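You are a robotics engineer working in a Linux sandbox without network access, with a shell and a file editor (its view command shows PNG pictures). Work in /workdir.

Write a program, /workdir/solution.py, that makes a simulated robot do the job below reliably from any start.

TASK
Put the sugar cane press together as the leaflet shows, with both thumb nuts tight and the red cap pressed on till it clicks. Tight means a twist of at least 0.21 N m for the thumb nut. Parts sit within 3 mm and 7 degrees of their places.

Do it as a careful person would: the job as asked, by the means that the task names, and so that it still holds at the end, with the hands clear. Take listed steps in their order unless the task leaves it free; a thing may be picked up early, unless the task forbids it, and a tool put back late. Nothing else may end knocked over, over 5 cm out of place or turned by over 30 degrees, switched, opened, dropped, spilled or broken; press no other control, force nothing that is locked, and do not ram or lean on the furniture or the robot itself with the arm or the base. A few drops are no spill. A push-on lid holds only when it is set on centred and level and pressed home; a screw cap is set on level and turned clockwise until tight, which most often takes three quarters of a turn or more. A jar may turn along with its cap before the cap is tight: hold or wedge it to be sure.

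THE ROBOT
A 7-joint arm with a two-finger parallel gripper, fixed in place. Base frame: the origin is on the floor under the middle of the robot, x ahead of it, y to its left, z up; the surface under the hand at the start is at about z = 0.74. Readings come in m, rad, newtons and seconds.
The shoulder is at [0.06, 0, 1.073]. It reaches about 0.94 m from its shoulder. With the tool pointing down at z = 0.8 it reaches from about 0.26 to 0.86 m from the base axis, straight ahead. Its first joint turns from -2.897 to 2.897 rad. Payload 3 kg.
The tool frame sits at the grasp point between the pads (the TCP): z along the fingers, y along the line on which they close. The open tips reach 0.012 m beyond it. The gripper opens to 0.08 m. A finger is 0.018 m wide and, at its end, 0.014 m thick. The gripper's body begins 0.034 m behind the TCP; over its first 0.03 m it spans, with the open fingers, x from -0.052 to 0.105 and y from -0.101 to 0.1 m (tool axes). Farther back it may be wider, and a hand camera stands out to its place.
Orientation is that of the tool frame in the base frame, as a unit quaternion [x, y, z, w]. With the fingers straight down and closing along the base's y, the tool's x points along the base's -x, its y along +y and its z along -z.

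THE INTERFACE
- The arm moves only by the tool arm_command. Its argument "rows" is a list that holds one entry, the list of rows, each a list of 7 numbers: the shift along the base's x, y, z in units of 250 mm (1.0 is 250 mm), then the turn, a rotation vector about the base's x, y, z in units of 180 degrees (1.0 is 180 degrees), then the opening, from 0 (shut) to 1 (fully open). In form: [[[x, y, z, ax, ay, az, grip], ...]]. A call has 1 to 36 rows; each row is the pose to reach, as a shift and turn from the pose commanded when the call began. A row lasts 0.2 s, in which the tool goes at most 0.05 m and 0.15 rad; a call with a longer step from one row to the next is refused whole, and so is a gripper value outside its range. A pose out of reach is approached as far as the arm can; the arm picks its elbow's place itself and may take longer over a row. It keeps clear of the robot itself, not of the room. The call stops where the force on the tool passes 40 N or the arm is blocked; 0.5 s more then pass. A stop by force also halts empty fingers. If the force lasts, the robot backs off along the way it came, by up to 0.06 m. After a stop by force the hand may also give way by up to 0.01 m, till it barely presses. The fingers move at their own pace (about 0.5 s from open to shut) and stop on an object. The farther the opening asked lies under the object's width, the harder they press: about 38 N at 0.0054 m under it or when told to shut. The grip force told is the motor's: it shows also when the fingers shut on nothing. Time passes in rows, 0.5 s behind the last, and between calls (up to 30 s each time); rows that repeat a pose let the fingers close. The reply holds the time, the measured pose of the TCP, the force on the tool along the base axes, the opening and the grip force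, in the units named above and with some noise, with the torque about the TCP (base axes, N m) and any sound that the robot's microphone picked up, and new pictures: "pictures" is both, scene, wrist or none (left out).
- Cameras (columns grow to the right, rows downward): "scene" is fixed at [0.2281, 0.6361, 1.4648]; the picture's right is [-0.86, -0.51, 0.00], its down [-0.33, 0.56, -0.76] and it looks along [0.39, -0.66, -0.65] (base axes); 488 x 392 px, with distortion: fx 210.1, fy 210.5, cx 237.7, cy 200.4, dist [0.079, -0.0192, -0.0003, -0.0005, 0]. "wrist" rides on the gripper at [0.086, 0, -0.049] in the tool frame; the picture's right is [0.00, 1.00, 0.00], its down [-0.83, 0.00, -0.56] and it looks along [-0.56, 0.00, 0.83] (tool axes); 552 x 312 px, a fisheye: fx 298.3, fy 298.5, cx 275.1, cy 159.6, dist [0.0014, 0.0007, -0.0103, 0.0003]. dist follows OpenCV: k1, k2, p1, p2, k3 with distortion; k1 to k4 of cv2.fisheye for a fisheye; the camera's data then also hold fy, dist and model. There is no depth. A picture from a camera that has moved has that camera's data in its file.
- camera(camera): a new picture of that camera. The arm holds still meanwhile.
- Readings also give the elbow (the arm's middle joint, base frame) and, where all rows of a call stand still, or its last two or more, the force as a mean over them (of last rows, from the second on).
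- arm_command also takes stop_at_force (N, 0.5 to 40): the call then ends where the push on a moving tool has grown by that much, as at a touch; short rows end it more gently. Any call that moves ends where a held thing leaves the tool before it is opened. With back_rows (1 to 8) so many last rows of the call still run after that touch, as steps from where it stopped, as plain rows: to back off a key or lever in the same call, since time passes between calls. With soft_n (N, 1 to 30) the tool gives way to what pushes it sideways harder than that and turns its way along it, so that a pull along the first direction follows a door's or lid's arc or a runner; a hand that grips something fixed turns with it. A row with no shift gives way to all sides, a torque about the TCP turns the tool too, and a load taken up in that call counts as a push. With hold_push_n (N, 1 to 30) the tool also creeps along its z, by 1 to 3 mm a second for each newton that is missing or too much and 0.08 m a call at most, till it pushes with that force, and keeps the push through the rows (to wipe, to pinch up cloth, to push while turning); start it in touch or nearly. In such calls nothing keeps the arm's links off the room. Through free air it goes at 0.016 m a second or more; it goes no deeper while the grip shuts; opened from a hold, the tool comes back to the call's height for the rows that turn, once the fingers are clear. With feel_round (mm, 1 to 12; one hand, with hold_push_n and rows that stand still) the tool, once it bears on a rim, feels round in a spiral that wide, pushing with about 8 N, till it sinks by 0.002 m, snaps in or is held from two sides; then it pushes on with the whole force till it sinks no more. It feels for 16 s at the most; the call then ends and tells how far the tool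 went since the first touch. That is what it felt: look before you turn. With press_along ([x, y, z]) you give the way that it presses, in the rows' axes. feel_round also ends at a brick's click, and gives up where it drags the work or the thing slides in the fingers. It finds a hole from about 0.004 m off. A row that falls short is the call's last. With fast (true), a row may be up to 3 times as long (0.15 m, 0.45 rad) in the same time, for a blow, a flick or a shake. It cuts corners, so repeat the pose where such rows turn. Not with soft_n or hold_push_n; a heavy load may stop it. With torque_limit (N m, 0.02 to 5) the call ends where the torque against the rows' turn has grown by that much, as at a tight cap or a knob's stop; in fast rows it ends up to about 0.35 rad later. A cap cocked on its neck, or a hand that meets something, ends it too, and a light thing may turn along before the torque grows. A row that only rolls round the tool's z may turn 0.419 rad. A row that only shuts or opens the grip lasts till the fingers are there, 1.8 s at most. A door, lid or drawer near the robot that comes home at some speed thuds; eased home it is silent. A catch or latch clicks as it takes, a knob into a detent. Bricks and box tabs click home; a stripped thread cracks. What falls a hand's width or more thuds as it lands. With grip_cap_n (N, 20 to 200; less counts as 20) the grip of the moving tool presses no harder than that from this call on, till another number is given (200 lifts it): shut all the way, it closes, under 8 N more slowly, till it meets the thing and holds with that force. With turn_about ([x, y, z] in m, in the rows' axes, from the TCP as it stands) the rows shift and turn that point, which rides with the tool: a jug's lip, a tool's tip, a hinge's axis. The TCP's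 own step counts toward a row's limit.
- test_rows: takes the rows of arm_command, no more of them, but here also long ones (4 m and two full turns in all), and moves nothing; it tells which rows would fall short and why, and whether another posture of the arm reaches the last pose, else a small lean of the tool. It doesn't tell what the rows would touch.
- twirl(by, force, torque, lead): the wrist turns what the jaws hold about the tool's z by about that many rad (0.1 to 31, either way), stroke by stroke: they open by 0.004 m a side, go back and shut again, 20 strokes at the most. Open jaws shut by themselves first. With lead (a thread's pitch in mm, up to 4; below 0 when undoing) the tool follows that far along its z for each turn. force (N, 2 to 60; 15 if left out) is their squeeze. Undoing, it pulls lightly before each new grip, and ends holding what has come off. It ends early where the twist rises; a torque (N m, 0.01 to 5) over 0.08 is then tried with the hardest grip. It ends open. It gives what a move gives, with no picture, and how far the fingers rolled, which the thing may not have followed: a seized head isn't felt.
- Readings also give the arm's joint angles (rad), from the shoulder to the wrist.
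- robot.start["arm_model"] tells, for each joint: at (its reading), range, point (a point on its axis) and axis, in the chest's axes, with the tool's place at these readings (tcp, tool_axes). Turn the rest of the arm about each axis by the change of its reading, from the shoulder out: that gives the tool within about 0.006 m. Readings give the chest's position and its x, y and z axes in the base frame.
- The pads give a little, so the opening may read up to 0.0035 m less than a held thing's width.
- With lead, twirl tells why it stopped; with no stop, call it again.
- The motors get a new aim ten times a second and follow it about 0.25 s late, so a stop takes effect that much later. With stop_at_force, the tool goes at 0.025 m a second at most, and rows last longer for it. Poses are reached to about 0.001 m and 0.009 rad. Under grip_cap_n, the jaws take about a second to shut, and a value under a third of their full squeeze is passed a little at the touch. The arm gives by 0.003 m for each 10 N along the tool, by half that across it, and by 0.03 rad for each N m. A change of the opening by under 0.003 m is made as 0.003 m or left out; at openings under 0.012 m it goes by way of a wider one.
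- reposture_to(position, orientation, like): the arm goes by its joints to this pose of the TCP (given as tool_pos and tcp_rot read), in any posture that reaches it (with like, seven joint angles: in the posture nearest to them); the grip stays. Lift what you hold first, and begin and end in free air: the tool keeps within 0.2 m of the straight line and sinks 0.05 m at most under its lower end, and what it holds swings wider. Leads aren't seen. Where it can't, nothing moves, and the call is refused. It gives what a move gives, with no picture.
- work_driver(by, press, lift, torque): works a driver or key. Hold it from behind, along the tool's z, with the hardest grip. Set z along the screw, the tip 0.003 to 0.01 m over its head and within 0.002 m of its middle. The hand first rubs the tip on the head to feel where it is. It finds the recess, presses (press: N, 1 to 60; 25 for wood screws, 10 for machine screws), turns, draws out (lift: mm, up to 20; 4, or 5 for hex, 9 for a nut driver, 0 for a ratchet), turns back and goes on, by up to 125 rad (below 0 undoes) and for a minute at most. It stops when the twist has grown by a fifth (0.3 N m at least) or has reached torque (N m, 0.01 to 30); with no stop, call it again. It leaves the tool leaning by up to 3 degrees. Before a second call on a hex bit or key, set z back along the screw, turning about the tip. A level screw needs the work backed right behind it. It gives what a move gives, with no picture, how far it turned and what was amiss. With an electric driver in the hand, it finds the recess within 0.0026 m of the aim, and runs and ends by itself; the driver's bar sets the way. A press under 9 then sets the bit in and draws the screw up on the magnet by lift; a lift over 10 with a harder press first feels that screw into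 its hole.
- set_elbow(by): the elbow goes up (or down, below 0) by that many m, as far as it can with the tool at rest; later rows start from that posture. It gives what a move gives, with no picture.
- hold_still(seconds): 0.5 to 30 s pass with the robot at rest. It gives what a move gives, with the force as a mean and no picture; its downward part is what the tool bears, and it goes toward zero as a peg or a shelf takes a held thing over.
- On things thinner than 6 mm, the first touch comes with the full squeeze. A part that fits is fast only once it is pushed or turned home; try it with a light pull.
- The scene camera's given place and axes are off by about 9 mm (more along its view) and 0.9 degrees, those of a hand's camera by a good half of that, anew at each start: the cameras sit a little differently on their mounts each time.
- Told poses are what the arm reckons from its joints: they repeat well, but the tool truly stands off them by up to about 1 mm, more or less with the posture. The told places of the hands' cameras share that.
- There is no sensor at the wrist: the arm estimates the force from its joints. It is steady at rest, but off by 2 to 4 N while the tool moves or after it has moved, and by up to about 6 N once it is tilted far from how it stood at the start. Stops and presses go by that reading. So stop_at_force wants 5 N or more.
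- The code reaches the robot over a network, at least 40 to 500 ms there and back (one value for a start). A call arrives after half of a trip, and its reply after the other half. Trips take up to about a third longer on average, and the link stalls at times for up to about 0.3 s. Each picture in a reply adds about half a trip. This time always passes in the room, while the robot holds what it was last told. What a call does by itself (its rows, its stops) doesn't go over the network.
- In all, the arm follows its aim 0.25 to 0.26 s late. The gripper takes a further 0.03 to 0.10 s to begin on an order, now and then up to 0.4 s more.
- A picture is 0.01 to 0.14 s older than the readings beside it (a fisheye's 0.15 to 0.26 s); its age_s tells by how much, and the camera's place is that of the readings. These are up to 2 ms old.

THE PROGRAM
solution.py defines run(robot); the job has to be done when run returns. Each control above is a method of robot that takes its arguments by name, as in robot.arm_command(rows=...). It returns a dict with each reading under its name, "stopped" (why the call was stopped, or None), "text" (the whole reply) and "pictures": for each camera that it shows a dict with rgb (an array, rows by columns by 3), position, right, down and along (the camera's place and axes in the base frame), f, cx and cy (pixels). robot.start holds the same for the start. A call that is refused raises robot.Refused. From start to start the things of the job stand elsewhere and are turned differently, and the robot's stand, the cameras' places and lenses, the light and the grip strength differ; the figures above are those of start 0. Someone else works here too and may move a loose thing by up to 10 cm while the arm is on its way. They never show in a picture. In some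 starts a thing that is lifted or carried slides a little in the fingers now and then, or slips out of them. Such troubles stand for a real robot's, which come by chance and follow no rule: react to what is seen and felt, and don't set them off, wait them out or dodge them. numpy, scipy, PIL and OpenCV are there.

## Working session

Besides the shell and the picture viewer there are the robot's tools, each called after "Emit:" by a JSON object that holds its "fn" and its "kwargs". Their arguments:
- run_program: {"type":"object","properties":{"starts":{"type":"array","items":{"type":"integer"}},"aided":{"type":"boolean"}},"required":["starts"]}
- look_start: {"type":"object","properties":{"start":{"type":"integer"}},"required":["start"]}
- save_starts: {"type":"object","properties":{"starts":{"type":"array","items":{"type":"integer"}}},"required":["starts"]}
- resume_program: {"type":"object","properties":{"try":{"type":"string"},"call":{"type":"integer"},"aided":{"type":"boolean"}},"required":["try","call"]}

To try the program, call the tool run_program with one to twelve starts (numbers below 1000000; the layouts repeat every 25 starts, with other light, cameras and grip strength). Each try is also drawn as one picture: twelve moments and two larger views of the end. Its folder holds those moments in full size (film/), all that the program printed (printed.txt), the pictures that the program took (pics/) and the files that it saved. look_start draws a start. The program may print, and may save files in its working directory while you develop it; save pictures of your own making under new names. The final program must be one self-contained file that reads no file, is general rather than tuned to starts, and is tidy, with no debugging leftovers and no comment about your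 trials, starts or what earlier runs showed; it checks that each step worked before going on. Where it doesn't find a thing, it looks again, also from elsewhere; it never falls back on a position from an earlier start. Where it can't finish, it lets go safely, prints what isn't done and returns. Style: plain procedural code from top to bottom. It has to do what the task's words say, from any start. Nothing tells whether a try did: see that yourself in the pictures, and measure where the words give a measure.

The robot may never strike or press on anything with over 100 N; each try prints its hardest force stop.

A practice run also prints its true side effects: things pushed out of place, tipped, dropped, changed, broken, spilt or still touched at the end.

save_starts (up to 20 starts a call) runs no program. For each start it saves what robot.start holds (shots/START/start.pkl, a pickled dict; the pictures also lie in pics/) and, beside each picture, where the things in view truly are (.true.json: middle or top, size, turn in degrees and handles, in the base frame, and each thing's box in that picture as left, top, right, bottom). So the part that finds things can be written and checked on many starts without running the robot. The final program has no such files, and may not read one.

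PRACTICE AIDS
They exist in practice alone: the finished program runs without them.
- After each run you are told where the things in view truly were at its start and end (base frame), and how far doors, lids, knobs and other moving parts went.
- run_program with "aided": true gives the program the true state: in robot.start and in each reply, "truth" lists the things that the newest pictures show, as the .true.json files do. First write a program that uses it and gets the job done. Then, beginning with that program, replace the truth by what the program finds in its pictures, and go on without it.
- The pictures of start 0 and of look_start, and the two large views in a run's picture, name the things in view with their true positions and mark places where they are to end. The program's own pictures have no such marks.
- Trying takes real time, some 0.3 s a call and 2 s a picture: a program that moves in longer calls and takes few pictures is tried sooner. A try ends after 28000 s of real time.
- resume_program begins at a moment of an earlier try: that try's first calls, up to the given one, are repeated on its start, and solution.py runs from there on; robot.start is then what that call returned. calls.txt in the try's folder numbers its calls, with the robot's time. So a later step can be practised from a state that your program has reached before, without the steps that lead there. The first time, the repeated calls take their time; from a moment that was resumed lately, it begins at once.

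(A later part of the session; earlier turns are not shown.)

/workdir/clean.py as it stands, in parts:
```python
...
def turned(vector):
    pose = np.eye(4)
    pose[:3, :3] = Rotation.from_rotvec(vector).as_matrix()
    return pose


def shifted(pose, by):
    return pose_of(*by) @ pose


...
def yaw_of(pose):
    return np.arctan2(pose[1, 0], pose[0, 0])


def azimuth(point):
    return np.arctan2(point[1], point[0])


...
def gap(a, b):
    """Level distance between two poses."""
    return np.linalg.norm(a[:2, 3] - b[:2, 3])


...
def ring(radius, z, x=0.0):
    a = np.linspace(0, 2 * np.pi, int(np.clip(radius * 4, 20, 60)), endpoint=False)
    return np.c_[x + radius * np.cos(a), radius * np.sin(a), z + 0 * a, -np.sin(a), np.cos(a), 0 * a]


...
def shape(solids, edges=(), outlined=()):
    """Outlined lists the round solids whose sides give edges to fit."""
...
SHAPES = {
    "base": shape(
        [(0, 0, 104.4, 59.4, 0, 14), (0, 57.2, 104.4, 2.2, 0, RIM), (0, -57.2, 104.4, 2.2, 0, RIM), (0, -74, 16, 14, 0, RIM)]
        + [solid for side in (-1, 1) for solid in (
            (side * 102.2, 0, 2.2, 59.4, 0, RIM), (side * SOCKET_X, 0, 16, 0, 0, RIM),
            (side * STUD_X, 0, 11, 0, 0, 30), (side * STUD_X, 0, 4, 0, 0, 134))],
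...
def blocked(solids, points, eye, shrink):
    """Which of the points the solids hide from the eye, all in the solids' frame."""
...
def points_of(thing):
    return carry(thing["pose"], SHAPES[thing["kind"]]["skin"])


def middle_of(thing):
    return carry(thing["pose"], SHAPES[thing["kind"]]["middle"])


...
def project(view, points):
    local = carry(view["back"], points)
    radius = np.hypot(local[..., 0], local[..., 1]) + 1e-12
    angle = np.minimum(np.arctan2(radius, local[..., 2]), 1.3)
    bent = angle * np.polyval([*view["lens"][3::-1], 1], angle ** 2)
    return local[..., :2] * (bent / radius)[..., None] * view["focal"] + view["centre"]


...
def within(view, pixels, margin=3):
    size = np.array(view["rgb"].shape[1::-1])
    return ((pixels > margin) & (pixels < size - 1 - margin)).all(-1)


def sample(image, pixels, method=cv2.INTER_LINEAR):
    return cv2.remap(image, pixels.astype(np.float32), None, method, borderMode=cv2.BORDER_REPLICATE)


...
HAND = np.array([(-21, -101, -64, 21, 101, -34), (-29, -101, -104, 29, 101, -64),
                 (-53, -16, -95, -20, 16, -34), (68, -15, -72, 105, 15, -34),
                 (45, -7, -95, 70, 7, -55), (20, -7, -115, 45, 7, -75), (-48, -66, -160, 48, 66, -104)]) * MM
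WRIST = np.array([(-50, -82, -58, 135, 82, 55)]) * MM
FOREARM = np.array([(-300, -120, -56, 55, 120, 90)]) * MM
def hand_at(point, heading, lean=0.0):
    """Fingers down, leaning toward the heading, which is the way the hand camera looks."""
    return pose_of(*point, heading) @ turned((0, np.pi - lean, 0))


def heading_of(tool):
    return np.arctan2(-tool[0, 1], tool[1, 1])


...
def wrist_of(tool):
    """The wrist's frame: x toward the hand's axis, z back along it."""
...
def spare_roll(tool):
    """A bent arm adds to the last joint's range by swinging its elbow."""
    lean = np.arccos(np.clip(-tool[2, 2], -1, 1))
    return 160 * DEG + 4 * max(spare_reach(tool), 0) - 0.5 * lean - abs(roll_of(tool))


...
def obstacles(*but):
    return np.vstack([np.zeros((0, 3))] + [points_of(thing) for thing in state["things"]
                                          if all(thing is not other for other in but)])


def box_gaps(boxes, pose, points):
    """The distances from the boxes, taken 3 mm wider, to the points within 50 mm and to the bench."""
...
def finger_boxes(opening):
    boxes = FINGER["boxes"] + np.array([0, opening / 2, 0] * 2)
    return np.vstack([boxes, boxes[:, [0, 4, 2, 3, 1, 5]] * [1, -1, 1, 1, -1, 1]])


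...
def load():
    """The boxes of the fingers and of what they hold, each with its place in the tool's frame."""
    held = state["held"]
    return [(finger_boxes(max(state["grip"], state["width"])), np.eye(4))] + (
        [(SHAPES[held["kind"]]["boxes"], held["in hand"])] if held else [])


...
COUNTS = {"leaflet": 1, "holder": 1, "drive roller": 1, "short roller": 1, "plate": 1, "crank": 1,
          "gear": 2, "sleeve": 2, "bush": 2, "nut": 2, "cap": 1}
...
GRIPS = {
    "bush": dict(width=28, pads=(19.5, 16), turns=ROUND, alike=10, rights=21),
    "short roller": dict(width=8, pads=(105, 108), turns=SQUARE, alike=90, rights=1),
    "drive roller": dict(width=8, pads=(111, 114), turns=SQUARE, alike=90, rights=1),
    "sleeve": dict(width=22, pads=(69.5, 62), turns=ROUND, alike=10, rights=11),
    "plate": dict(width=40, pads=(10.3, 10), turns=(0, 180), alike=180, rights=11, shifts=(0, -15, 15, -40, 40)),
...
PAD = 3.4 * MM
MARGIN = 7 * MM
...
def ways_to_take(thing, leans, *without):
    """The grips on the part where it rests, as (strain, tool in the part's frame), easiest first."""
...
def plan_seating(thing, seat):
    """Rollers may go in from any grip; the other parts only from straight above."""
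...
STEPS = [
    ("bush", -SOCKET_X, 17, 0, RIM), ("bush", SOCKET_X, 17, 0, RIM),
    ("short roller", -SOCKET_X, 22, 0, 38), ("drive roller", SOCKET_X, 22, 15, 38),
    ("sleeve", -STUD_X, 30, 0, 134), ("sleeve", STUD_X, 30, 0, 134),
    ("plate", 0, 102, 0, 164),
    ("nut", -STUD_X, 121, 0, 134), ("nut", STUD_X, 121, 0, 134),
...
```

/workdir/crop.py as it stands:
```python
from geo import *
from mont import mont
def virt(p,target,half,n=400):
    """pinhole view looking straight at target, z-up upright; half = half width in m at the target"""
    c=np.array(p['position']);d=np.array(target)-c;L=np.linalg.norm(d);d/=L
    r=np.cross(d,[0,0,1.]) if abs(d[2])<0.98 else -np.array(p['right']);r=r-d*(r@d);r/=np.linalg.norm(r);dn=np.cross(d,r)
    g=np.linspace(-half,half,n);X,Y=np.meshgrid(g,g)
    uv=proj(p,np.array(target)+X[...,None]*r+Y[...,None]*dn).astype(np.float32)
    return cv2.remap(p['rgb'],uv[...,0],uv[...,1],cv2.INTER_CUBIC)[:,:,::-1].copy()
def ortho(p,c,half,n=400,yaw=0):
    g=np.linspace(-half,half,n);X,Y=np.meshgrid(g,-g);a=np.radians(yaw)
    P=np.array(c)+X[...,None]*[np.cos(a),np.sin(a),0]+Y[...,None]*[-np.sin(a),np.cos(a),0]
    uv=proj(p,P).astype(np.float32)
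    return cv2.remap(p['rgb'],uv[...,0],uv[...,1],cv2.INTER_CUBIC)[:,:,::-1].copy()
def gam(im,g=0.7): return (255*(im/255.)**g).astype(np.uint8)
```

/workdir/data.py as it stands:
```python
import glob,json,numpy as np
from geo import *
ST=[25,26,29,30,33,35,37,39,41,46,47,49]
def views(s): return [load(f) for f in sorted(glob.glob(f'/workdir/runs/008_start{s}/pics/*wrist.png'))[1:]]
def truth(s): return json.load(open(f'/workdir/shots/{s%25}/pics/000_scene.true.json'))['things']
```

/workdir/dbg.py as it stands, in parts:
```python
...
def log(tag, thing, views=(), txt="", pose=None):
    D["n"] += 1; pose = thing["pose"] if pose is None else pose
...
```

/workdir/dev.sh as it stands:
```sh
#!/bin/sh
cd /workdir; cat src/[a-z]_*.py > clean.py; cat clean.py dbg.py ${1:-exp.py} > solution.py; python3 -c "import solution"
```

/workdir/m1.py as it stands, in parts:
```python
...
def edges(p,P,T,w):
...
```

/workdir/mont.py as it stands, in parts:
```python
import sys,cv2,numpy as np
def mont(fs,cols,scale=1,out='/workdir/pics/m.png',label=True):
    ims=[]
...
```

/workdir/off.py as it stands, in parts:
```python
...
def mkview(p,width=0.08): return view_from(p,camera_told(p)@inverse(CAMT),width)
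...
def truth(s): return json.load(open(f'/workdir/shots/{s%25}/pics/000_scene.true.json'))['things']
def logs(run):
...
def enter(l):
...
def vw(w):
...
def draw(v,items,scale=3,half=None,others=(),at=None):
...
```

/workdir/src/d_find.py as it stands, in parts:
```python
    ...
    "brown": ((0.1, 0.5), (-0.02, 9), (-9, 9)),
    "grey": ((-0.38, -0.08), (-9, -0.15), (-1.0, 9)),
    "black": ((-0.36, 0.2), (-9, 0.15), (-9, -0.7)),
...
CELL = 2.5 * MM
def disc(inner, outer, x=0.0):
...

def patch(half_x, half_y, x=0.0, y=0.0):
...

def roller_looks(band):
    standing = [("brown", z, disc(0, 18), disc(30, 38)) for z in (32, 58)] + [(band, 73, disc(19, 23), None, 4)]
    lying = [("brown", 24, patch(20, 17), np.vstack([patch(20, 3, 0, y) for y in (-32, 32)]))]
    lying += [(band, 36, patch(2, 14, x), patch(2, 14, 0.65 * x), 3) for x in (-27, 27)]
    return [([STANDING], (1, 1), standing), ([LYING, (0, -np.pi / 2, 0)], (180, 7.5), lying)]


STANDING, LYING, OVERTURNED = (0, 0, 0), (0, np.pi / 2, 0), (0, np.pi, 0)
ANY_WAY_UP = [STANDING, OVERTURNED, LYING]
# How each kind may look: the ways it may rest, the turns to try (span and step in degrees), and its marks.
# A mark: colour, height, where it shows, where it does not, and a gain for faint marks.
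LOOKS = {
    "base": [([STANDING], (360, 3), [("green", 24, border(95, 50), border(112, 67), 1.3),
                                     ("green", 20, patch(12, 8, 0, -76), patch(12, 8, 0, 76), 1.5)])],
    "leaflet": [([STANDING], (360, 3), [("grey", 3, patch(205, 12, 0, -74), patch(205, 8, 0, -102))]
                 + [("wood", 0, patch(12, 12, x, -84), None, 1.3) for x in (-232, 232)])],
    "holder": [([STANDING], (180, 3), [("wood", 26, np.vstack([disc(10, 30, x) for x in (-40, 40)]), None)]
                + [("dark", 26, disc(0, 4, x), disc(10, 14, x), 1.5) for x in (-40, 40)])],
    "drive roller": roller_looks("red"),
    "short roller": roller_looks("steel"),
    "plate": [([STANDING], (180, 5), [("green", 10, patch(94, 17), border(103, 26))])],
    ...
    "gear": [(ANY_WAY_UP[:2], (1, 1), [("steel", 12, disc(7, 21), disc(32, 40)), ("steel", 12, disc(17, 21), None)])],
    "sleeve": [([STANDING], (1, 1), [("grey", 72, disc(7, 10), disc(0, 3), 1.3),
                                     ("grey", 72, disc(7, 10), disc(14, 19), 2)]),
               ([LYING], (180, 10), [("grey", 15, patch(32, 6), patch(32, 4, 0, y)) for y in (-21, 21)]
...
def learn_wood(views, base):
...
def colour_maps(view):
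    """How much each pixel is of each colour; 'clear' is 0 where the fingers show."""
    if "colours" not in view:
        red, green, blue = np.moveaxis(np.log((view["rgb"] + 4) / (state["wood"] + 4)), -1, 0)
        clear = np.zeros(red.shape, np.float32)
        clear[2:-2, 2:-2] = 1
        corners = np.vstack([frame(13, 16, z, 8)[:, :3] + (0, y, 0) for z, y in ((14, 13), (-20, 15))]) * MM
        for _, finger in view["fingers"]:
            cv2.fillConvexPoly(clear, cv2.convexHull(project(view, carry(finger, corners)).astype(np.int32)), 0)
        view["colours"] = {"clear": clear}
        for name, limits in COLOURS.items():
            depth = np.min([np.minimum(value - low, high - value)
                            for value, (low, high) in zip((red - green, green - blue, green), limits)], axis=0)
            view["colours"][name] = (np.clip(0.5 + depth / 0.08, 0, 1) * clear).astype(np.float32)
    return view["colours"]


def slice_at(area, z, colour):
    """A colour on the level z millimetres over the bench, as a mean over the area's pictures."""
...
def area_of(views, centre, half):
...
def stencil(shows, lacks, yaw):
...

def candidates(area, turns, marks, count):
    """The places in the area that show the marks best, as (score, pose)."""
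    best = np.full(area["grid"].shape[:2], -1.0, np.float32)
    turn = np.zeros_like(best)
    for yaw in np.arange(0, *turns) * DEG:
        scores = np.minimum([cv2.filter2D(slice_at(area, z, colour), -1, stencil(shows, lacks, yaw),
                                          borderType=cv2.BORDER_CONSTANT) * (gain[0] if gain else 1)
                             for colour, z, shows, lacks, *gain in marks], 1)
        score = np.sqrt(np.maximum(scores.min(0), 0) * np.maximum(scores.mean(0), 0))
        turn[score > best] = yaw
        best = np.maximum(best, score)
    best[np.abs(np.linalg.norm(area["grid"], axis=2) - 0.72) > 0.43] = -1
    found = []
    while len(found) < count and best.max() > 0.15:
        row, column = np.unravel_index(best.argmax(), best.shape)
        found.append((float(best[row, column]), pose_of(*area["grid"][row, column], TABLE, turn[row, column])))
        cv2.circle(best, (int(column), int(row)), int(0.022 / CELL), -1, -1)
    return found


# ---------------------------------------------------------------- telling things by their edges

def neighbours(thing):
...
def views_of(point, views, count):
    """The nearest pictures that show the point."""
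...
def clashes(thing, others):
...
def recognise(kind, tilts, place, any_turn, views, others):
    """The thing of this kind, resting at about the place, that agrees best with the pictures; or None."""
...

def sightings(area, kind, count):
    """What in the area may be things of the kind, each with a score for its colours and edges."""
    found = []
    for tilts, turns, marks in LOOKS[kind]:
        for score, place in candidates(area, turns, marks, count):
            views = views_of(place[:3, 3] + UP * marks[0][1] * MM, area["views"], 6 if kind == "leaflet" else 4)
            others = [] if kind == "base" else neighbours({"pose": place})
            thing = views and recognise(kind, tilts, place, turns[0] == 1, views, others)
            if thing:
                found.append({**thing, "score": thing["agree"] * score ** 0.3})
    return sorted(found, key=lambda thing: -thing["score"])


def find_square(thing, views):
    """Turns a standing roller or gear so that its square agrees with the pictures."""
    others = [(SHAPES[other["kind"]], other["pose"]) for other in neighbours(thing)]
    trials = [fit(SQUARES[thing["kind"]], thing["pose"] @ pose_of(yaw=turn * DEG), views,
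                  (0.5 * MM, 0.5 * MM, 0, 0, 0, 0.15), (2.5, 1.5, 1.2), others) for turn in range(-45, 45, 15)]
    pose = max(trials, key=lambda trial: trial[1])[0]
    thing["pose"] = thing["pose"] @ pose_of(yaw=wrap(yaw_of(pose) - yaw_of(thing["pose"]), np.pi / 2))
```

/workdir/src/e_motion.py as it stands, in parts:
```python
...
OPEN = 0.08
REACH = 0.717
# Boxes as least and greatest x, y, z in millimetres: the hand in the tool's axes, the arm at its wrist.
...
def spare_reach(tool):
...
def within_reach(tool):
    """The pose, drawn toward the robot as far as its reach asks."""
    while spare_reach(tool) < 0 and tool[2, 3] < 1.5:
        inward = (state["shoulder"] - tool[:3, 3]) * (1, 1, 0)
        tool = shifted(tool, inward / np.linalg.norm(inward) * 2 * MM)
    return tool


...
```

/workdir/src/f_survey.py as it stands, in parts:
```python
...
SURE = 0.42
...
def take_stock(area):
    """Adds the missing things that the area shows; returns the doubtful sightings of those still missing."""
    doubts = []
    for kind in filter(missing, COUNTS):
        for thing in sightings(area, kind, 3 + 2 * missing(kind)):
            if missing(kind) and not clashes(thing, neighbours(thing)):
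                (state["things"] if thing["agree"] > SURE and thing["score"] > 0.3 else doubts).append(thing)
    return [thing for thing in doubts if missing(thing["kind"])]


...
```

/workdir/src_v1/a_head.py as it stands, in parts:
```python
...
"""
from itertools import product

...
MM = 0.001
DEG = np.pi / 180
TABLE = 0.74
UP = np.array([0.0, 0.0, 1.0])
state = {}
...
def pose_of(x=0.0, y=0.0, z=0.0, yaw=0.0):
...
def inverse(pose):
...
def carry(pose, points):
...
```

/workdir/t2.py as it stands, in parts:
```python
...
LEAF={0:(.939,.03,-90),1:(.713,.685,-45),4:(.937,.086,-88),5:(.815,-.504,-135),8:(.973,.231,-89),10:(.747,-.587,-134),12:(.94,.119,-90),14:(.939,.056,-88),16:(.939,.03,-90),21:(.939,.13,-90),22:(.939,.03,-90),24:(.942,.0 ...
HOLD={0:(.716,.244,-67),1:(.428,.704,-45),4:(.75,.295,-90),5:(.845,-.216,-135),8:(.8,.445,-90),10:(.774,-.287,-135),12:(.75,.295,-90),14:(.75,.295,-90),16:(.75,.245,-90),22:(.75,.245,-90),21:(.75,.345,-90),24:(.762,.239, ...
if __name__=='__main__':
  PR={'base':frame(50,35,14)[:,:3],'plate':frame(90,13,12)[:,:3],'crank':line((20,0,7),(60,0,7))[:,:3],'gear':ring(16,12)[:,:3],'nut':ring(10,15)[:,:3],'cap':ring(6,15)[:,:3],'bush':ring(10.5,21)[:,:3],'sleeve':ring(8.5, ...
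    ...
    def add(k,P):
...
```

View /workdir/pics/m.png

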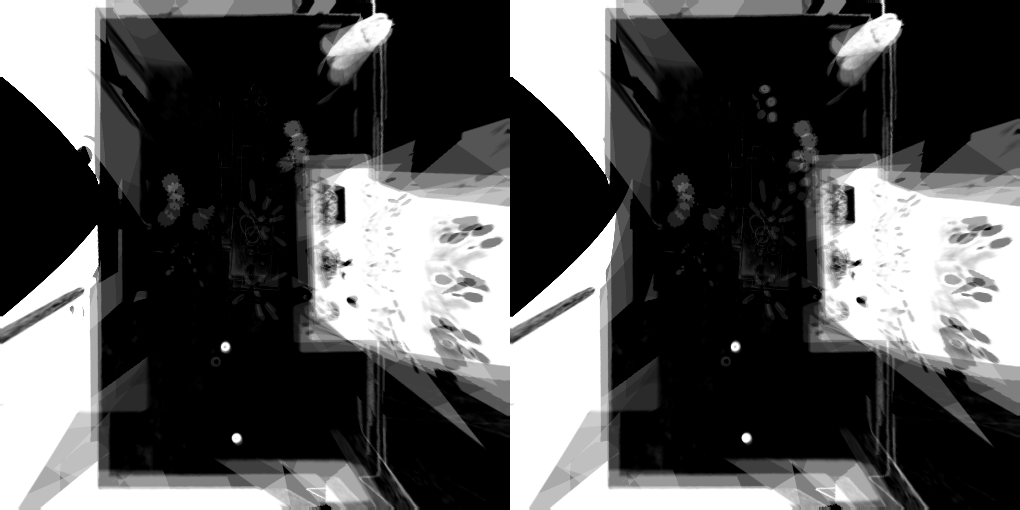

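```bash
cd /workdir && python3 - <<'E'
import re
p='src/d_find.py';s=open(p).read()
a=s.index('def roller_looks');b=s.index('STANDING, LYING')
s=s[:a]+s[b:]
s=s.replace('''# How each kind may look:''','''ROLLER_LOOKS = [([STANDING], (1, 1), [("brown", z, disc(0, 18), disc(28, 36)) for z in (32, 58, 76)]),
                ([LYING, (0, -np.pi / 2, 0)], (180, 7.5), [("brown", 24, patch(20, 17), patch(20, 3, 0, y)) for y in (-32, 32)]
                 + [("brown", 24, patch(20, 17), patch(3, 17, x)) for x in (-40, 40)])]
# How each kind may look:''')
s=s.replace('roller_looks("red")','ROLLER_LOOKS').replace('roller_looks("steel")','ROLLER_LOOKS')
s=s.replace('''[("grey", 72, disc(7, 10), disc(0, 3), 1.3),
                                     ("grey", 72, disc(7, 10), disc(14, 19), 2)]),''','''[("grey", 72, disc(6, 10), disc(14, 19), 1.3)]),''')
a=s.index('def candidates');b=s.index('# ---------------------------------------------------------------- telling')
s=s[:a]+'''def candidates(area, turns, marks, amid_wood):
    """The places in the area that show the marks, best first, as (score, pose)."""
    best = np.full(area["grid"].shape[:2], -1.0, np.float32)
    turn = np.zeros_like(best)
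    for yaw in np.arange(0, *turns) * DEG:
        scores = np.minimum([cv2.filter2D(slice_at(area, z, colour), -1, stencil(shows, lacks, yaw)) * (gain[0] if gain else 1)
                             for colour, z, shows, lacks, *gain in marks], 1)
        score = np.sqrt(np.maximum(scores.min(0), 0) * np.maximum(scores.mean(0), 0))
        turn[score > best] = yaw
        best = np.maximum(best, score)
    if amid_wood:
        best *= np.minimum(cv2.blur(slice_at(area, 0, "wood"), (101, 101)) / 0.4, 1)
    best[np.abs(np.linalg.norm(area["grid"], axis=2) - 0.72) > 0.43] = -1
    while best.max() > 0.15:
        row, column = np.unravel_index(best.argmax(), best.shape)
        yield float(best[row, column]), pose_of(*area["grid"][row, column], TABLE, turn[row, column])
        cv2.circle(best, (int(column), int(row)), int(0.025 / CELL), -1, -1)


'''+s[b:]
a=s.index('def sightings');b=s.index('def find_square')
s=s[:a]+'''def redness(thing, views):
    """How red a roller's bands show."""
    bands = np.vstack([ring(22.7, z)[:, :3] for z in (20, 74)]) * MM
    seen = [np.zeros(5)]
    for view in views:
        eye = carry(inverse(thing["pose"]), view["camera"][:3, 3])
        pixels = project(view, carry(thing["pose"], bands[~blocked(SHAPES[thing["kind"]]["solids"], bands, eye, MM)]))
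        seen.append(sample(colour_maps(view)["red"], pixels[None])[0])
    return np.concatenate(seen).mean()


def sightings(area, kind, count):
    """What in the area may be things of the kind, each with a score for its colours and edges."""
    found = []
    for tilts, turns, marks in LOOKS[kind]:
        tried = 0
        for score, place in islice(candidates(area, turns, marks, kind != "leaflet"), 4 * count):
            views = views_of(place[:3, 3] + UP * marks[0][1] * MM, area["views"], 6 if kind == "leaflet" else 4)
            others = [] if kind == "base" else neighbours({"pose": place})
            thing = views and tried < count and recognise(kind, tilts, place, turns[0] == 1, views, others)
            tried += bool(thing)
            if thing and ("roller" not in kind or (redness(thing, views) > 0.12) == (kind == "drive roller")):
                found.append({**thing, "score": thing["agree"] * score ** 0.3})
    return sorted(found, key=lambda thing: -thing["score"])


'''+s[b:]
open(p,'w').write(s)
p='src/a_head.py';s=open(p).read();s=s.replace('import product','import islice, product');open(p,'w').write(s)
E
./dev.sh
cat > t3.py <<'E'
# detector check: old survey sets + first 'stock' of logged runs
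from off import *
import data,clean
from t2 import LEAF,HOLD
cal=pickle.load(open('cal.pkl','rb'))
def one(st):
    if isinstance(st,int):
        state['mount'],b=cal[st];V=[mkview(p) for p in data.views(st)];learn_wood(V[-4:],b);n=st
    else:
        l=logs(st)[0];enter(l);V=[vw(w) for w in l['views']];b=state['base']['pose'];n=int(st.split('start')[1])
    t0=time.time();T=[(k.replace('lying ',''),P) for k,P in map(tpose,truth(n))]
    state['things']=[dict(kind='base',pose=b)];area=area_of(V,b[:2,3],.64);out=[]
    for kind in COUNTS:
        S=sightings(area,kind,3+2*COUNTS[kind]);TT=[carry(P,SHAPES[k]['middle'])[:2] for k,P in T if k==kind];good=[];bad=[]
        for x in S:
            if clashes(x,good): continue
            d=min([np.linalg.norm(middle_of(x)[:2]-t) for t in TT]+[9])
            ok=(not good) if kind in('leaflet','holder') else d<(.008 if "roller" not in kind else .03) and len(good)<COUNTS[kind]
            if 'roller' in kind: x['red']=redness(x,views_of(middle_of(x),V,4))
            (good if ok else bad).append(x)
        f=lambda x:(x['score'],x['agree'],x['pose'][2,2],st if isinstance(st,int) else st[4:],middle_of(x)[:2],x.get('red'))
        out.append((COUNTS[kind],list(map(f,good)),list(map(f,bad))));state['things']+=good
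    return st,out,time.time()-t0
if __name__=='__main__':
    from multiprocessing import Pool
    cv2.setNumThreads(1)
    R=Pool(2).map(one,[int(a) if a.isdigit() else a for a in sys.argv[1:]]);pickle.dump(R,open('t3.pkl','wb'));print([round(r[2]) for r in R])
    for i,kind in enumerate(COUNTS):
        G=[g for st,o,_ in R for g in o[i][1]];B=[g for st,o,_ in R for g in o[i][2]]
        print(kind,'missed',[st for st,o,_ in R if len(o[i][1])<o[i][0]],'notup',[g[3] for g in G if g[2]<.9],[round(g[5],2) for g in G if g[5] is not None] or '')
        print('  T',' '.join('%.2f/%.2f:%s'%(g[0],g[1],g[3]) for g in sorted(G,key=lambda g:g[0])[:4]),' F',' '.join('%.2f/%.2f:%s%s%s'%(g[0],g[1],g[3],'' if g[2]>.9 else 'L',np.round(g[4],2)) for g in sorted(B,key=lambda g:-g[0])[:3]))
E
export OMP_NUM_THREADS=1; time python3 t3.py 25 26 29 30 33 35 37 39 41 46 47 49 021_start6
```

```text
[41, 47, 41, 44, 50, 51, 52, 48, 55, 51, 51, 53, 45]
leaflet missed [] notup [] 
  T 0.55/0.57:37 0.70/0.73:39 0.73/0.75:29 0.73/0.75:46  F 0.79/0.81:25[0.96 0.02] 0.79/0.82:47[0.96 0.02] 0.78/0.82:33[0.99 0.29]
holder missed [] notup [] 
  T 0.49/0.50:46 0.60/0.68:29 0.68/0.69:41 0.69/0.71:start6  F 0.35/0.41:46[ 0.96 -0.31] 0.24/0.30:39[ 0.97 -0.37] 0.21/0.26:47[0.93 0.65]
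drive roller missed [25, 26, 30, 39, 41, 46, 47, '021_start6'] notup [49] [np.float64(0.08), np.float64(0.16), np.float64(0.22), np.float64(0.23), np.float64(0.49)]
  T 0.36/0.53:35 0.38/0.50:37 0.42/0.61:29 0.50/0.56:49  F 
short roller missed [] notup [25] [np.float64(0.0), np.float64(0.0), np.float64(0.0), np.float64(0.0), np.float64(0.0), np.float64(0.0), np.float64(0.0), np.float64(0.0), np.float64(0.0), np.float64(0.0), np.float64(0.0), np.float64(0.0), np.float64(0.0)]
  T 0.23/0.26:25 0.27/0.35:39 0.37/0.63:26 0.38/0.50:46  F 0.53/0.72:47[0.65 0.34] 0.49/0.65:39[0.57 0.43] 0.49/0.66:25[0.72 0.44]
plate missed [] notup [] 
  T 0.61/0.61:33 0.65/0.66:start6 0.66/0.67:35 0.69/0.70:46  F 0.50/0.53:47[ 0.55 -0.46] 0.48/0.52:37[ 0.58 -0.3 ] 0.48/0.51:47[ 0.55 -0.42]
crank missed [] notup [] 
  T 0.39/0.40:35 0.51/0.51:start6 0.54/0.56:37 0.56/0.58:29  F 0.32/0.40:39[ 0.9  -0.29] 0.29/0.37:26[0.79 0.41] 0.22/0.30:35[ 0.44 -0.82]
gear missed [] notup [35] 
  T 0.47/0.48:35 0.48/0.49:35 0.54/0.55:37 0.56/0.57:start6  F 0.31/0.38:39L[0.91 0.29] 0.25/0.28:47L[ 0.92 -0.24] 0.23/0.27:33L[ 1.06 -0.36]
sleeve missed [33] notup [] 
  T 0.40/0.50:41 0.53/0.53:35 0.57/0.57:37 0.57/0.57:49  F 0.40/0.46:29L[0.79 0.7 ] 0.34/0.45:30L[-0.04 -0.36] 0.33/0.44:41L[ 0.23 -0.2 ]
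bush missed [] notup [] 
  T 0.35/0.42:26 0.52/0.56:41 0.53/0.63:start6 0.58/0.62:33  F 0.25/0.37:46L[ 0.96 -0.29] 0.24/0.40:49L[0.95 0.66] 0.22/0.32:35L[ 0.47 -0.88]
nut missed [] notup [] 
  T 0.54/0.62:29 0.57/0.58:35 0.58/0.60:37 0.61/0.64:37  F 0.38/0.53:47L[0.93 0.65] 0.38/0.49:33L[0.29 0.06] 0.35/0.42:30L[ 0.26 -0.9 ]
cap missed [] notup [] 
  T 0.50/0.52:35 0.69/0.70:29 0.69/0.72:25 0.71/0.73:39  F 0.21/0.31:26L[0.57 0.82] 0.20/0.30:49L[0.71 0.22] 0.18/0.31:26L[0.59 0.77]
real	5m39.061s
user	10m5.951s
sys	0m7.368s
```

```bash
cd /workdir && cat > t8.py <<'E'
from off import *
import data
cal=pickle.load(open('cal.pkl','rb'));ims=[]
for st in data.ST:
    state['mount'],b=cal[st];V=[mkview(p) for p in data.views(st)];learn_wood(V[-4:],b);state['things']=[]
    for k,P in map(tpose,truth(st)):
        if 'roller' in k:
            area=area_of(V,P[:2,3],.1);ly='lying' in k;tilts,turns,marks=ROLLER_LOOKS[ly]
            sc,pl=next(candidates(area,turns,marks,False),(0,P));vs=views_of(P[:3,3]+UP*.04,V,4);t=recognise(k.replace('lying ',''),tilts,pl,False,vs,[])
            c=area['grid'].shape[0]//2
            m=[cv2.filter2D(slice_at(area,z,col),-1,stencil(a,b_,yaw_of(pl)))[c,c] for col,z,a,b_,*g in marks]
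            print(st,k,round(sc,2),np.round(m,2),'d',round(gap(pl,P)*1000),'ag %.2f red %.2f'%(t['agree'],redness(t,vs)))
            if sc<.3 or ly or t['agree']<.45 or ('drive' in k and redness(t,vs)<.05): ims+=[draw(v,[(SHAPES[t['kind']],t['pose'])][:i],2,80,at=middle_of(t)) for i,v in enumerate(vs[:2])]
mont(ims[:24],8,1)
E
python3 t8.py
```

```text
25 lying short roller 0.71 [0.55 0.26 0.85 0.85] d 8 ag 0.25 red 0.00
25 drive roller 0.38 [0.59 0.25 0.62] d 7 ag 0.70 red 0.05
26 short roller 0.29 [0.74 0.26 0.05] d 27 ag 0.16 red 0.00
26 drive roller 0.35 [0.56 0.17 0.61] d 12 ag 0.31 red 0.06
29 short roller 0.49 [0.66 0.37 0.54] d 10 ag 0.59 red 0.00
29 drive roller 0.3 [0.65 0.29 0.21] d 4 ag 0.61 red 0.08
30 short roller 0.42 [0.69 0.31 0.69] d 6 ag 0.69 red 0.00
30 drive roller 0.32 [0.64 0.24 0.27] d 4 ag 0.68 red 0.04
33 short roller 0.24 [0.62 0.28 0.15] d 4 ag 0.59 red 0.00
33 drive roller 0.38 [0.62 0.34 0.33] d 0 ag 0.71 red 0.16
35 short roller 0.31 [0.7  0.25 0.24] d 0 ag 0.64 red 0.00
35 drive roller 0.28 [0.66 0.22 0.21] d 4 ag 0.53 red 0.22
37 short roller 0.49 [0.74 0.33 0.64] d 102 ag 0.61 red 0.11
37 drive roller 0.42 [0.67 0.33 0.58] d 5 ag 0.52 red 0.23
39 short roller 0.42 [0.72 0.29 0.52] d 10 ag 0.35 red 0.00
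39 drive roller 0.4 [0.64 0.3  0.37] d 6 ag 0.68 red 0.10
41 short roller 0.24 [0.66 0.24 0.11] d 34 ag 0.14 red 0.00
41 drive roller 0.32 [0.69 0.34 0.24] d 0 ag 0.51 red 0.08
46 short roller 0.4 [0.67 0.35 0.36] d 0 ag 0.51 red 0.00
46 drive roller 0.29 [0.71 0.1  0.38] d 12 ag 0.58 red 0.10
47 short roller 0.4 [0.71 0.33 0.35] d 3 ag 0.65 red 0.00
47 drive roller 0.36 [0.61 0.32 0.31] d 2 ag 0.73 red 0.09
49 short roller 0.37 [0.69 0.38 0.28] d 3 ag 0.61 red 0.00
49 lying drive roller 0.69 [ 0.34  0.47  0.55 -0.42] d 25 ag 0.56 red 0.49
```

View /workdir/pics/m.png

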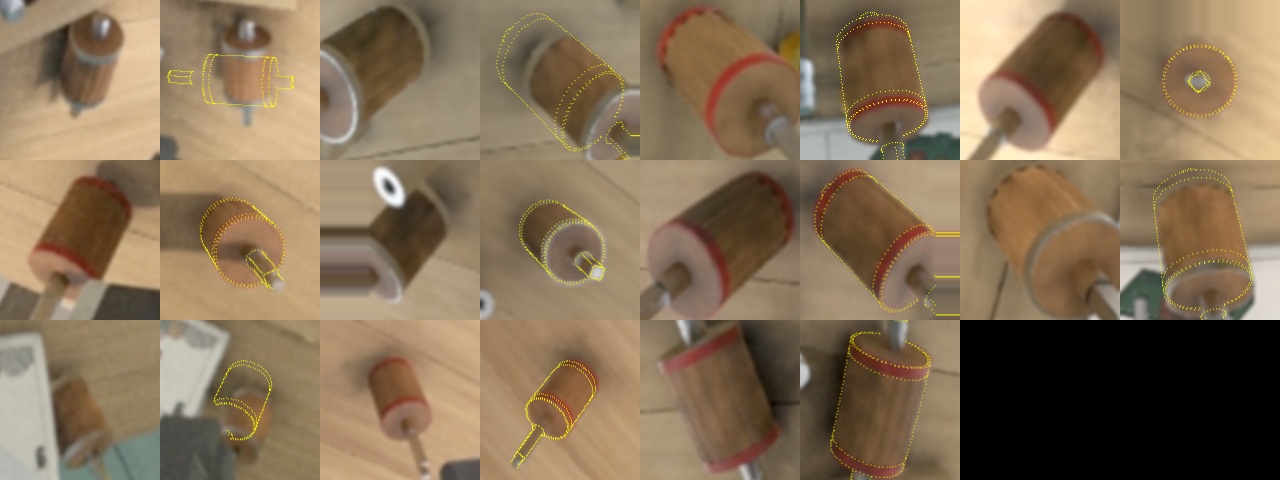

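```bash
cd /workdir && python3 - <<'E'
p='src/d_find.py';s=open(p).read()
a=s.index('ROLLER_LOOKS = ');b=s.index('# How each kind may look')
s=s[:a]+s[b:]
s=s.replace('''STANDING, LYING, OVERTURNED =''','''def roller_looks(band):
    standing = [("rusty", z, disc(0, 18), disc(28, 36), 1.5) for z in (24, 47, 70)]
    lying = [("rusty", 24, patch(20, 17), np.vstack([patch(20, 3, 0, y) for y in (-32, 32)]))]
    lying += [(band, 36, patch(2, 14, x), patch(2, 14, 0.65 * x), 3) for x in (-27, 27)]
    return [([STANDING], (1, 1), standing), ([LYING, (0, -np.pi / 2, 0)], (180, 7.5), lying)]


STANDING, LYING, OVERTURNED =''')
s=s.replace('"drive roller": ROLLER_LOOKS','"drive roller": roller_looks("red")').replace('"short roller": ROLLER_LOOKS','"short roller": roller_looks("steel")')
s=s.replace('''    "grey": ((''','''    "pink": ((-0.04, 9), (-9, -0.11), (-9, 9)),
    "grey": ((''')
s=s.replace('''* clear).astype(np.float32)
    return view''','''* clear).astype(np.float32)
        view["colours"]["rusty"] = np.minimum(sum(view["colours"][name] for name in ("brown", "red", "pink")), 1)
    return view''')
a=s.index('def redness');b=s.index('def sightings')
s=s[:a]+'''def redness(roller, views):
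    """How much redder a roller's bands show than its body."""
    tints = [0.0]
    for view, (z, sign) in product(views, ((20, 1), (74, 1), (35, -1), (59, -1))):
        points = ring(22.2, z)[:, :3] * MM
        facing = ((carry(inverse(roller["pose"]), view["camera"][:3, 3]) - points) * points)[:, :2].sum(1) > 0
        pixels = project(view, carry(roller["pose"], points[facing]))
        if facing.any() and within(view, pixels).all():
            red, green, _ = sample(view["rgb"] + 4, pixels[None])[0].T
            tints.append(sign * (np.log(red / green).mean() - np.log(state["wood"][0] / state["wood"][1]) - 0.2))
    return np.mean(tints)


'''+s[b:]
s=s.replace('(redness(thing, views) > 0.12)','(redness(thing, views) > 0)')
open(p,'w').write(s)
E
./dev.sh; sed -i 's/ROLLER_LOOKS\[ly\]/LOOKS[k.replace("lying ","")][ly]/; s/ or (.drive. in k and redness(t,vs)<.05)//' t8.py; python3 t8.py
```

```text
25 lying short roller 0.72 [0.79 0.12 0.21] d 2 ag 0.69 red -0.08
25 drive roller 0.64 [0.64 0.35 0.49] d 2 ag 0.70 red 0.09
26 short roller 0.7 [0.74 0.53 0.37] d 6 ag 0.63 red -0.05
26 drive roller 0.68 [0.62 0.34 0.58] d 6 ag 0.59 red 0.19
29 short roller 0.74 [0.76 0.48 0.45] d 2 ag 0.57 red -0.06
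29 drive roller 0.82 [0.67 0.48 0.58] d 5 ag 0.61 red 0.10
30 short roller 0.73 [0.73 0.4  0.56] d 4 ag 0.69 red -0.08
30 drive roller 0.68 [0.58 0.42 0.43] d 3 ag 0.68 red 0.08
33 short roller 0.7 [0.66 0.51 0.37] d 6 ag 0.59 red -0.05
33 drive roller 0.7 [0.68 0.41 0.49] d 2 ag 0.71 red 0.14
35 short roller 0.71 [0.75 0.47 0.4 ] d 2 ag 0.64 red -0.05
35 drive roller 0.74 [0.67 0.43 0.51] d 4 ag 0.53 red 0.14
37 short roller 0.87 [0.76 0.46 0.48] d 102 ag 0.62 red 0.14
37 drive roller 0.77 [0.69 0.46 0.56] d 5 ag 0.52 red 0.20
39 short roller 0.7 [0.75 0.47 0.41] d 2 ag 0.66 red -0.08
39 drive roller 0.75 [0.64 0.42 0.5 ] d 4 ag 0.65 red 0.08
41 short roller 0.49 [0.7  0.56 0.06] d 20 ag 0.59 red -0.07
41 drive roller 0.79 [0.72 0.48 0.51] d 4 ag 0.51 red 0.11
46 short roller 0.68 [0.75 0.52 0.34] d 6 ag 0.51 red -0.07
46 drive roller 0.61 [0.73 0.32 0.43] d 4 ag 0.59 red 0.09
47 short roller 0.74 [0.74 0.43 0.51] d 4 ag 0.65 red -0.05
47 drive roller 0.74 [0.66 0.45 0.5 ] d 3 ag 0.73 red 0.11
49 short roller 0.8 [0.65 0.55 0.48] d 4 ag 0.63 red -0.06
49 lying drive roller 0.87 [ 0.54  0.   -0.  ] d 30 ag 0.45 red 0.21
```

```bash
cd /workdir && python3 - <<'E'
p='src/f_survey.py';s=open(p).read()
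s=s.replace('''if thing["agree"] > SURE and thing["score"] > 0.3 else''','''if thing["score"] > SURE else''')
open(p,'w').write(s)
p='src/e_motion.py';s=open(p).read()
s=s.replace('''    """The pose, drawn toward the robot as far as its reach asks."""
    while spare_reach(tool) < 0 and tool[2, 3] < 1.5:
        inward = (state["shoulder"] - tool[:3, 3]) * (1, 1, 0)
        tool = shifted(tool, inward / np.linalg.norm(inward) * 2 * MM)
    return tool''','''    """The pose, moved toward the robot or away from it as far as its reach asks."""
    radius = np.hypot(*tool[:2, 3])
    outward = tool[:3, 3] * (1, 1, 0) / radius
    tool = shifted(tool, outward * max(NEAREST - radius, 0))
    while spare_reach(tool) < 0 and np.hypot(*tool[:2, 3]) > NEAREST:
        tool = shifted(tool, -outward * 2 * MM)
    return tool''').replace("REACH = 0.717","REACH, NEAREST = 0.717, 0.31")
open(p,'w').write(s)
E
./dev.sh
cat > t9.py <<'E'
# scene set-up with true poses, plan view
from off import *
import data
from t2 import LEAF,HOLD
cal=pickle.load(open('cal.pkl','rb'))
def setup(st):
    state['mount'],b=cal[st];V=[mkview(p) for p in data.views(st)];learn_wood(V[-4:],b);L=st%25
    area=area_of(V,b[:2,3],.64);bare=(slice_at(area,0,"wood")>0.3).astype(np.uint8)
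    state["bench"]=area["grid"][::8,::8],cv2.distanceTransform(bare,cv2.DIST_L2,3)[::8,::8]*CELL
    state['base']=dict(kind='base',pose=b,seat=np.eye(4));T=[state['base']]+[dict(kind=k,pose=pose_of(*d[L][:2],TABLE,d[L][2]*DEG)) for k,d in (('leaflet',LEAF),('holder',HOLD))]
    state['things']=T
    for k,P in map(tpose,truth(st)):
        if k.startswith('lying'):
            k=k[6:];T.append(max(sightings(area_of(V,P[:2,3],.1),k,2),key=lambda t:t['agree']))
        elif k in GRIPS: T.append(dict(kind=k,pose=P))
    return T
def plan_view(T,sc=450,title=''):
    im=np.full((int(.9*sc),int(1.5*sc),3),255,np.uint8);px=lambda p:(int((.75-p[1])*sc),int((1.15-p[0])*sc))
    cv2.circle(im,px((0,0)),int(.85*sc),(200,200,255))
    for t in T:
        P=points_of(t)
        for p in P[np.argsort(P[:,2])]: h=min((p[2]-TABLE)/.15,1);cv2.circle(im,px(p),1,(int(255*(1-h)),int(160*(1-h)),int(255*h)),-1)
    for t in T: cv2.putText(im,t['kind'][:4],np.add(px(t['pose'][:2,3]),(6,-6)),0,.35,(0,0,0))
    cv2.putText(im,title,(3,14),0,.5,(0,0,0));return im
if __name__=='__main__':
    S={st:setup(st)+[state['bench']] for st in data.ST};pickle.dump(S,open('scenes.pkl','wb'))
    mont([plan_view(S[st][:-1],title=f'L{st%25}') for st in (25,29,30,37,41,49)],2,1)
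E
python3 t9.py
```

```text
(no output)
```

View /workdir/pics/m.png

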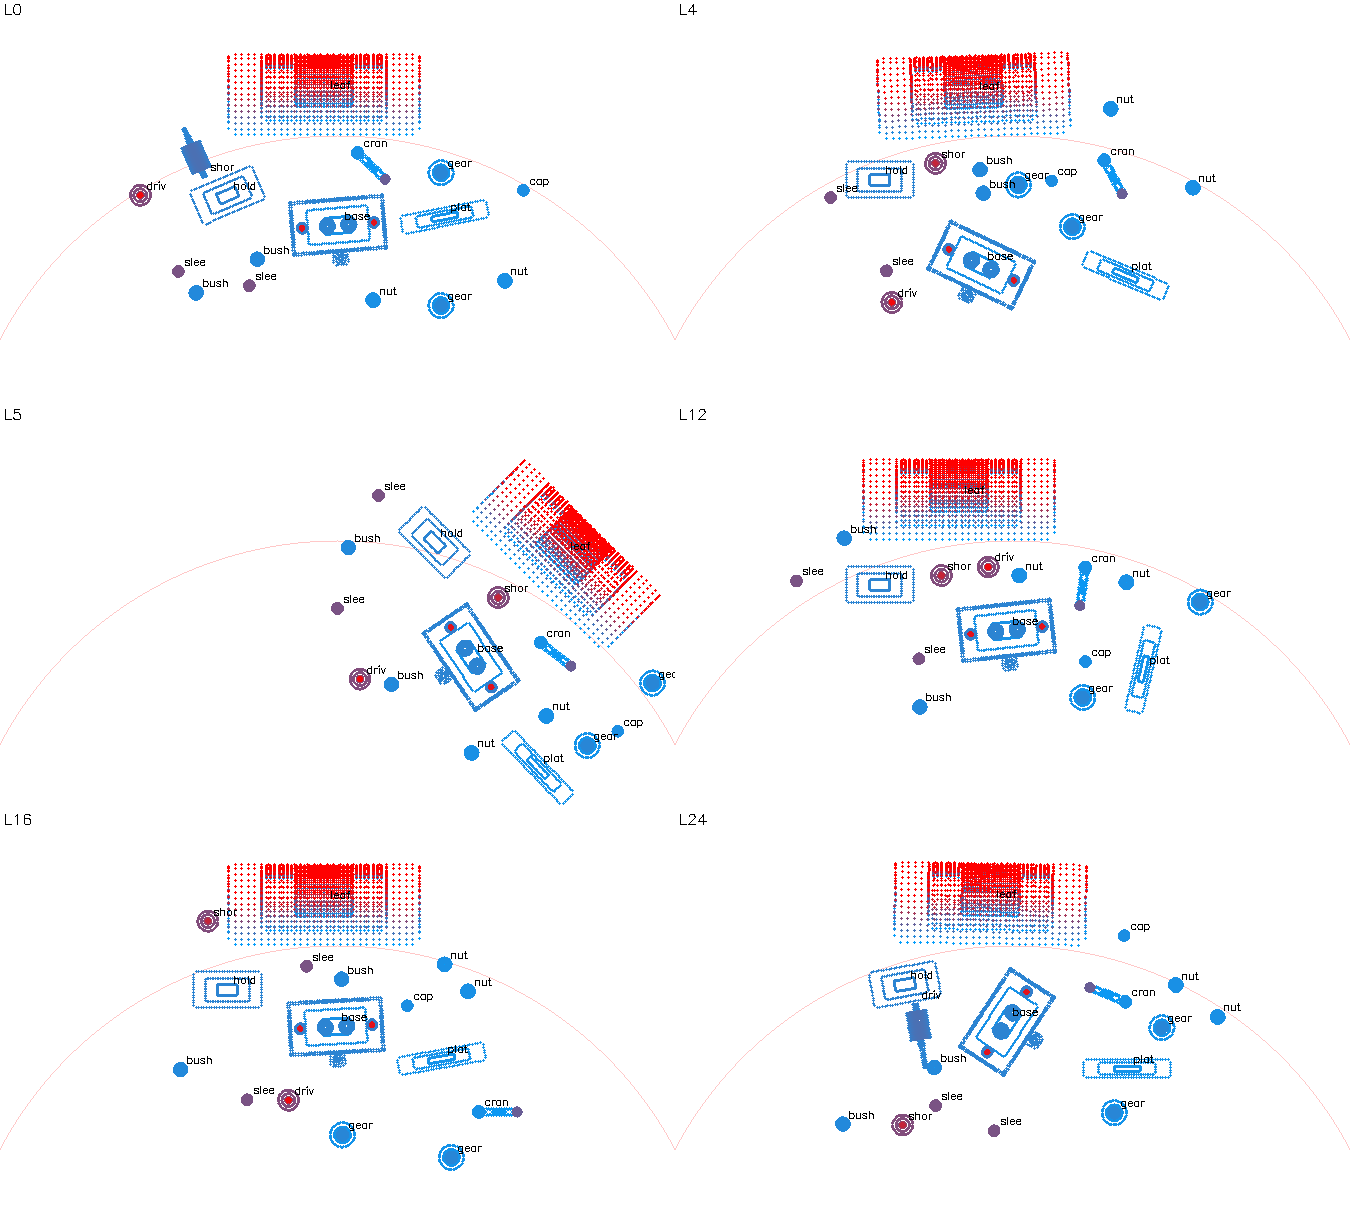

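```bash
cd /workdir && cat > t10.py <<'E'
from off import *
S=pickle.load(open('scenes.pkl','rb'))
def why(tool,opening,others,own):
    w=wrist_of(tool);way=w[:3,3]-state["shoulder"];fa=pose_of(*w[:3,3],azimuth(way))@turned((0,-np.arcsin(way[2]/np.linalg.norm(way)),0));A=np.vstack([others,own])
    return np.round([spare_reach(tool)*1e3,spare_roll(tool)/DEG]+[box_gaps(b,p,q).min()*1e3 for b,p,q in((finger_boxes(opening),tool,others),(HAND,tool,A),(WRIST,w,A),(FOREARM,fa,A))]).astype(int)
for st,kinds in((37,('nut','cap')),(25,('crank',))):
    T=S[st][:-1];state.update(things=T,base=T[0],bench=S[st][-1]);b=T[0]['pose']
    for kind,x,z,turn,entry in STEPS:
        thing=min([t for t in T if t['kind']==kind and 'seat' not in t],key=lambda t:np.hypot(*t['pose'][:2,3]));seat=pose_of(x*MM,0,z*MM,turn*DEG)
        if kind in kinds:
            W=ways_to_take(thing,[0]);print(st,kind,thing['pose'][:2,3],'ways',len(W),'plan',plan_seating(thing,seat) is not None)
            g=GRIPS[kind]
            for nm,P in(('pick',thing['pose']),('seat',b@seat)):
              for lean in ((0,) if kind!='crank' or nm=='seat' else (0,20,-20)):
                print(nm,lean,*[why(hand_at(carry(P,(0,0,g['pads'][0]*MM+PAD)),heading_of(P@pose_of(yaw=t*DEG)),lean*DEG),g['width']*MM+MARGIN,obstacles(thing),carry(P,SHAPES[kind]['skin'])) for t in (g['turns'] if kind=='crank' else range(0,360,60))])
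        if kind=='nut': seat[2,3]=.114
        thing['seat']=seat;thing['pose']=b@seat
E
python3 t10.py
```

```text
37 nut [ 0.77 -0.01] ways 0 plan False
pick 0 [84 52  2  0  0  5] [ 84 112   2   3   0   5] [ 84 172   2   5   0   5] [ 84 126   2   0   0   5] [84 66  2  9  0  5] [84  6  2 12  0  5]
seat 0 [217  72   9  31 284 281] [217 132   9  25 284 281] [217 192   9  25 284 281] [217 168   9   5 284 281] [217 108   9  25 284 281] [217  48   9  25 284 281]
37 nut [ 0.76 -0.25] ways 28 plan True
pick 0 [55 75  2  0 64 44] [ 55 135   2  33  64  44] [ 55 151   2   8  64  44] [55 91  2 33 64 44] [55 31  2 33 64 44] [55 15  2  8 64 44]
seat 0 [204  84   9   8 284 281] [204 144   9   5 284 281] [204 204   9   5 284 281] [204 149   9   5 284 281] [204  89   9   5 284 281] [204  29   9   5 284 281]
37 cap [ 0.58 -0.16] ways 0 plan False
pick 0 [247 160   2  25  19   0] [247 100   2   0  19   0] [247  40   2  24  19   0] [247  93   2  22  19   0] [247 153   2   0  19   0] [247 213   2  24  19   0]
seat 0 [211  81   3   1 318 295] [211 141   3  27 318 295] [211 201   3   1 318 295] [211 156   3   1 318 295] [211  96   3  27 318 295] [211  36   3  17 318 295]
25 crank [ 0.81 -0.04] ways 0 plan False
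pick 0 [44 -6  2  0 16 11] [44 -2  2  0 16 11] [44  6  2  0 16 11] [44 10  2  0 16 11] [44 18  2  0 16 11] [ 44 166   2   0  16  11]
pick 20 [ -5 -26  -1   0  32  25] [-15 -22  -1   0  28  30] [  7 -12  -1   0  38  20] [-22 -10  -1   0  24  33] [20  3 -1  0 32 13] [ 79 164  -1   0   0   0]
pick -20 [79 -7 -1  0  0  0] [88 -2 -1  0  0  0] [69  2 -1  0  0  0] [94 11 -1  6  0  0] [57 11 -1  0  5  0] [ -5 146  -1   0  32  25]
seat 0 [213  52   1  20 302 288] [213  64   1  18 302 288] [213  40   1  18 302 288] [213  76   1  18 302 288] [213  30   1  18 302 288] [213 186   1   0 302 288]
```

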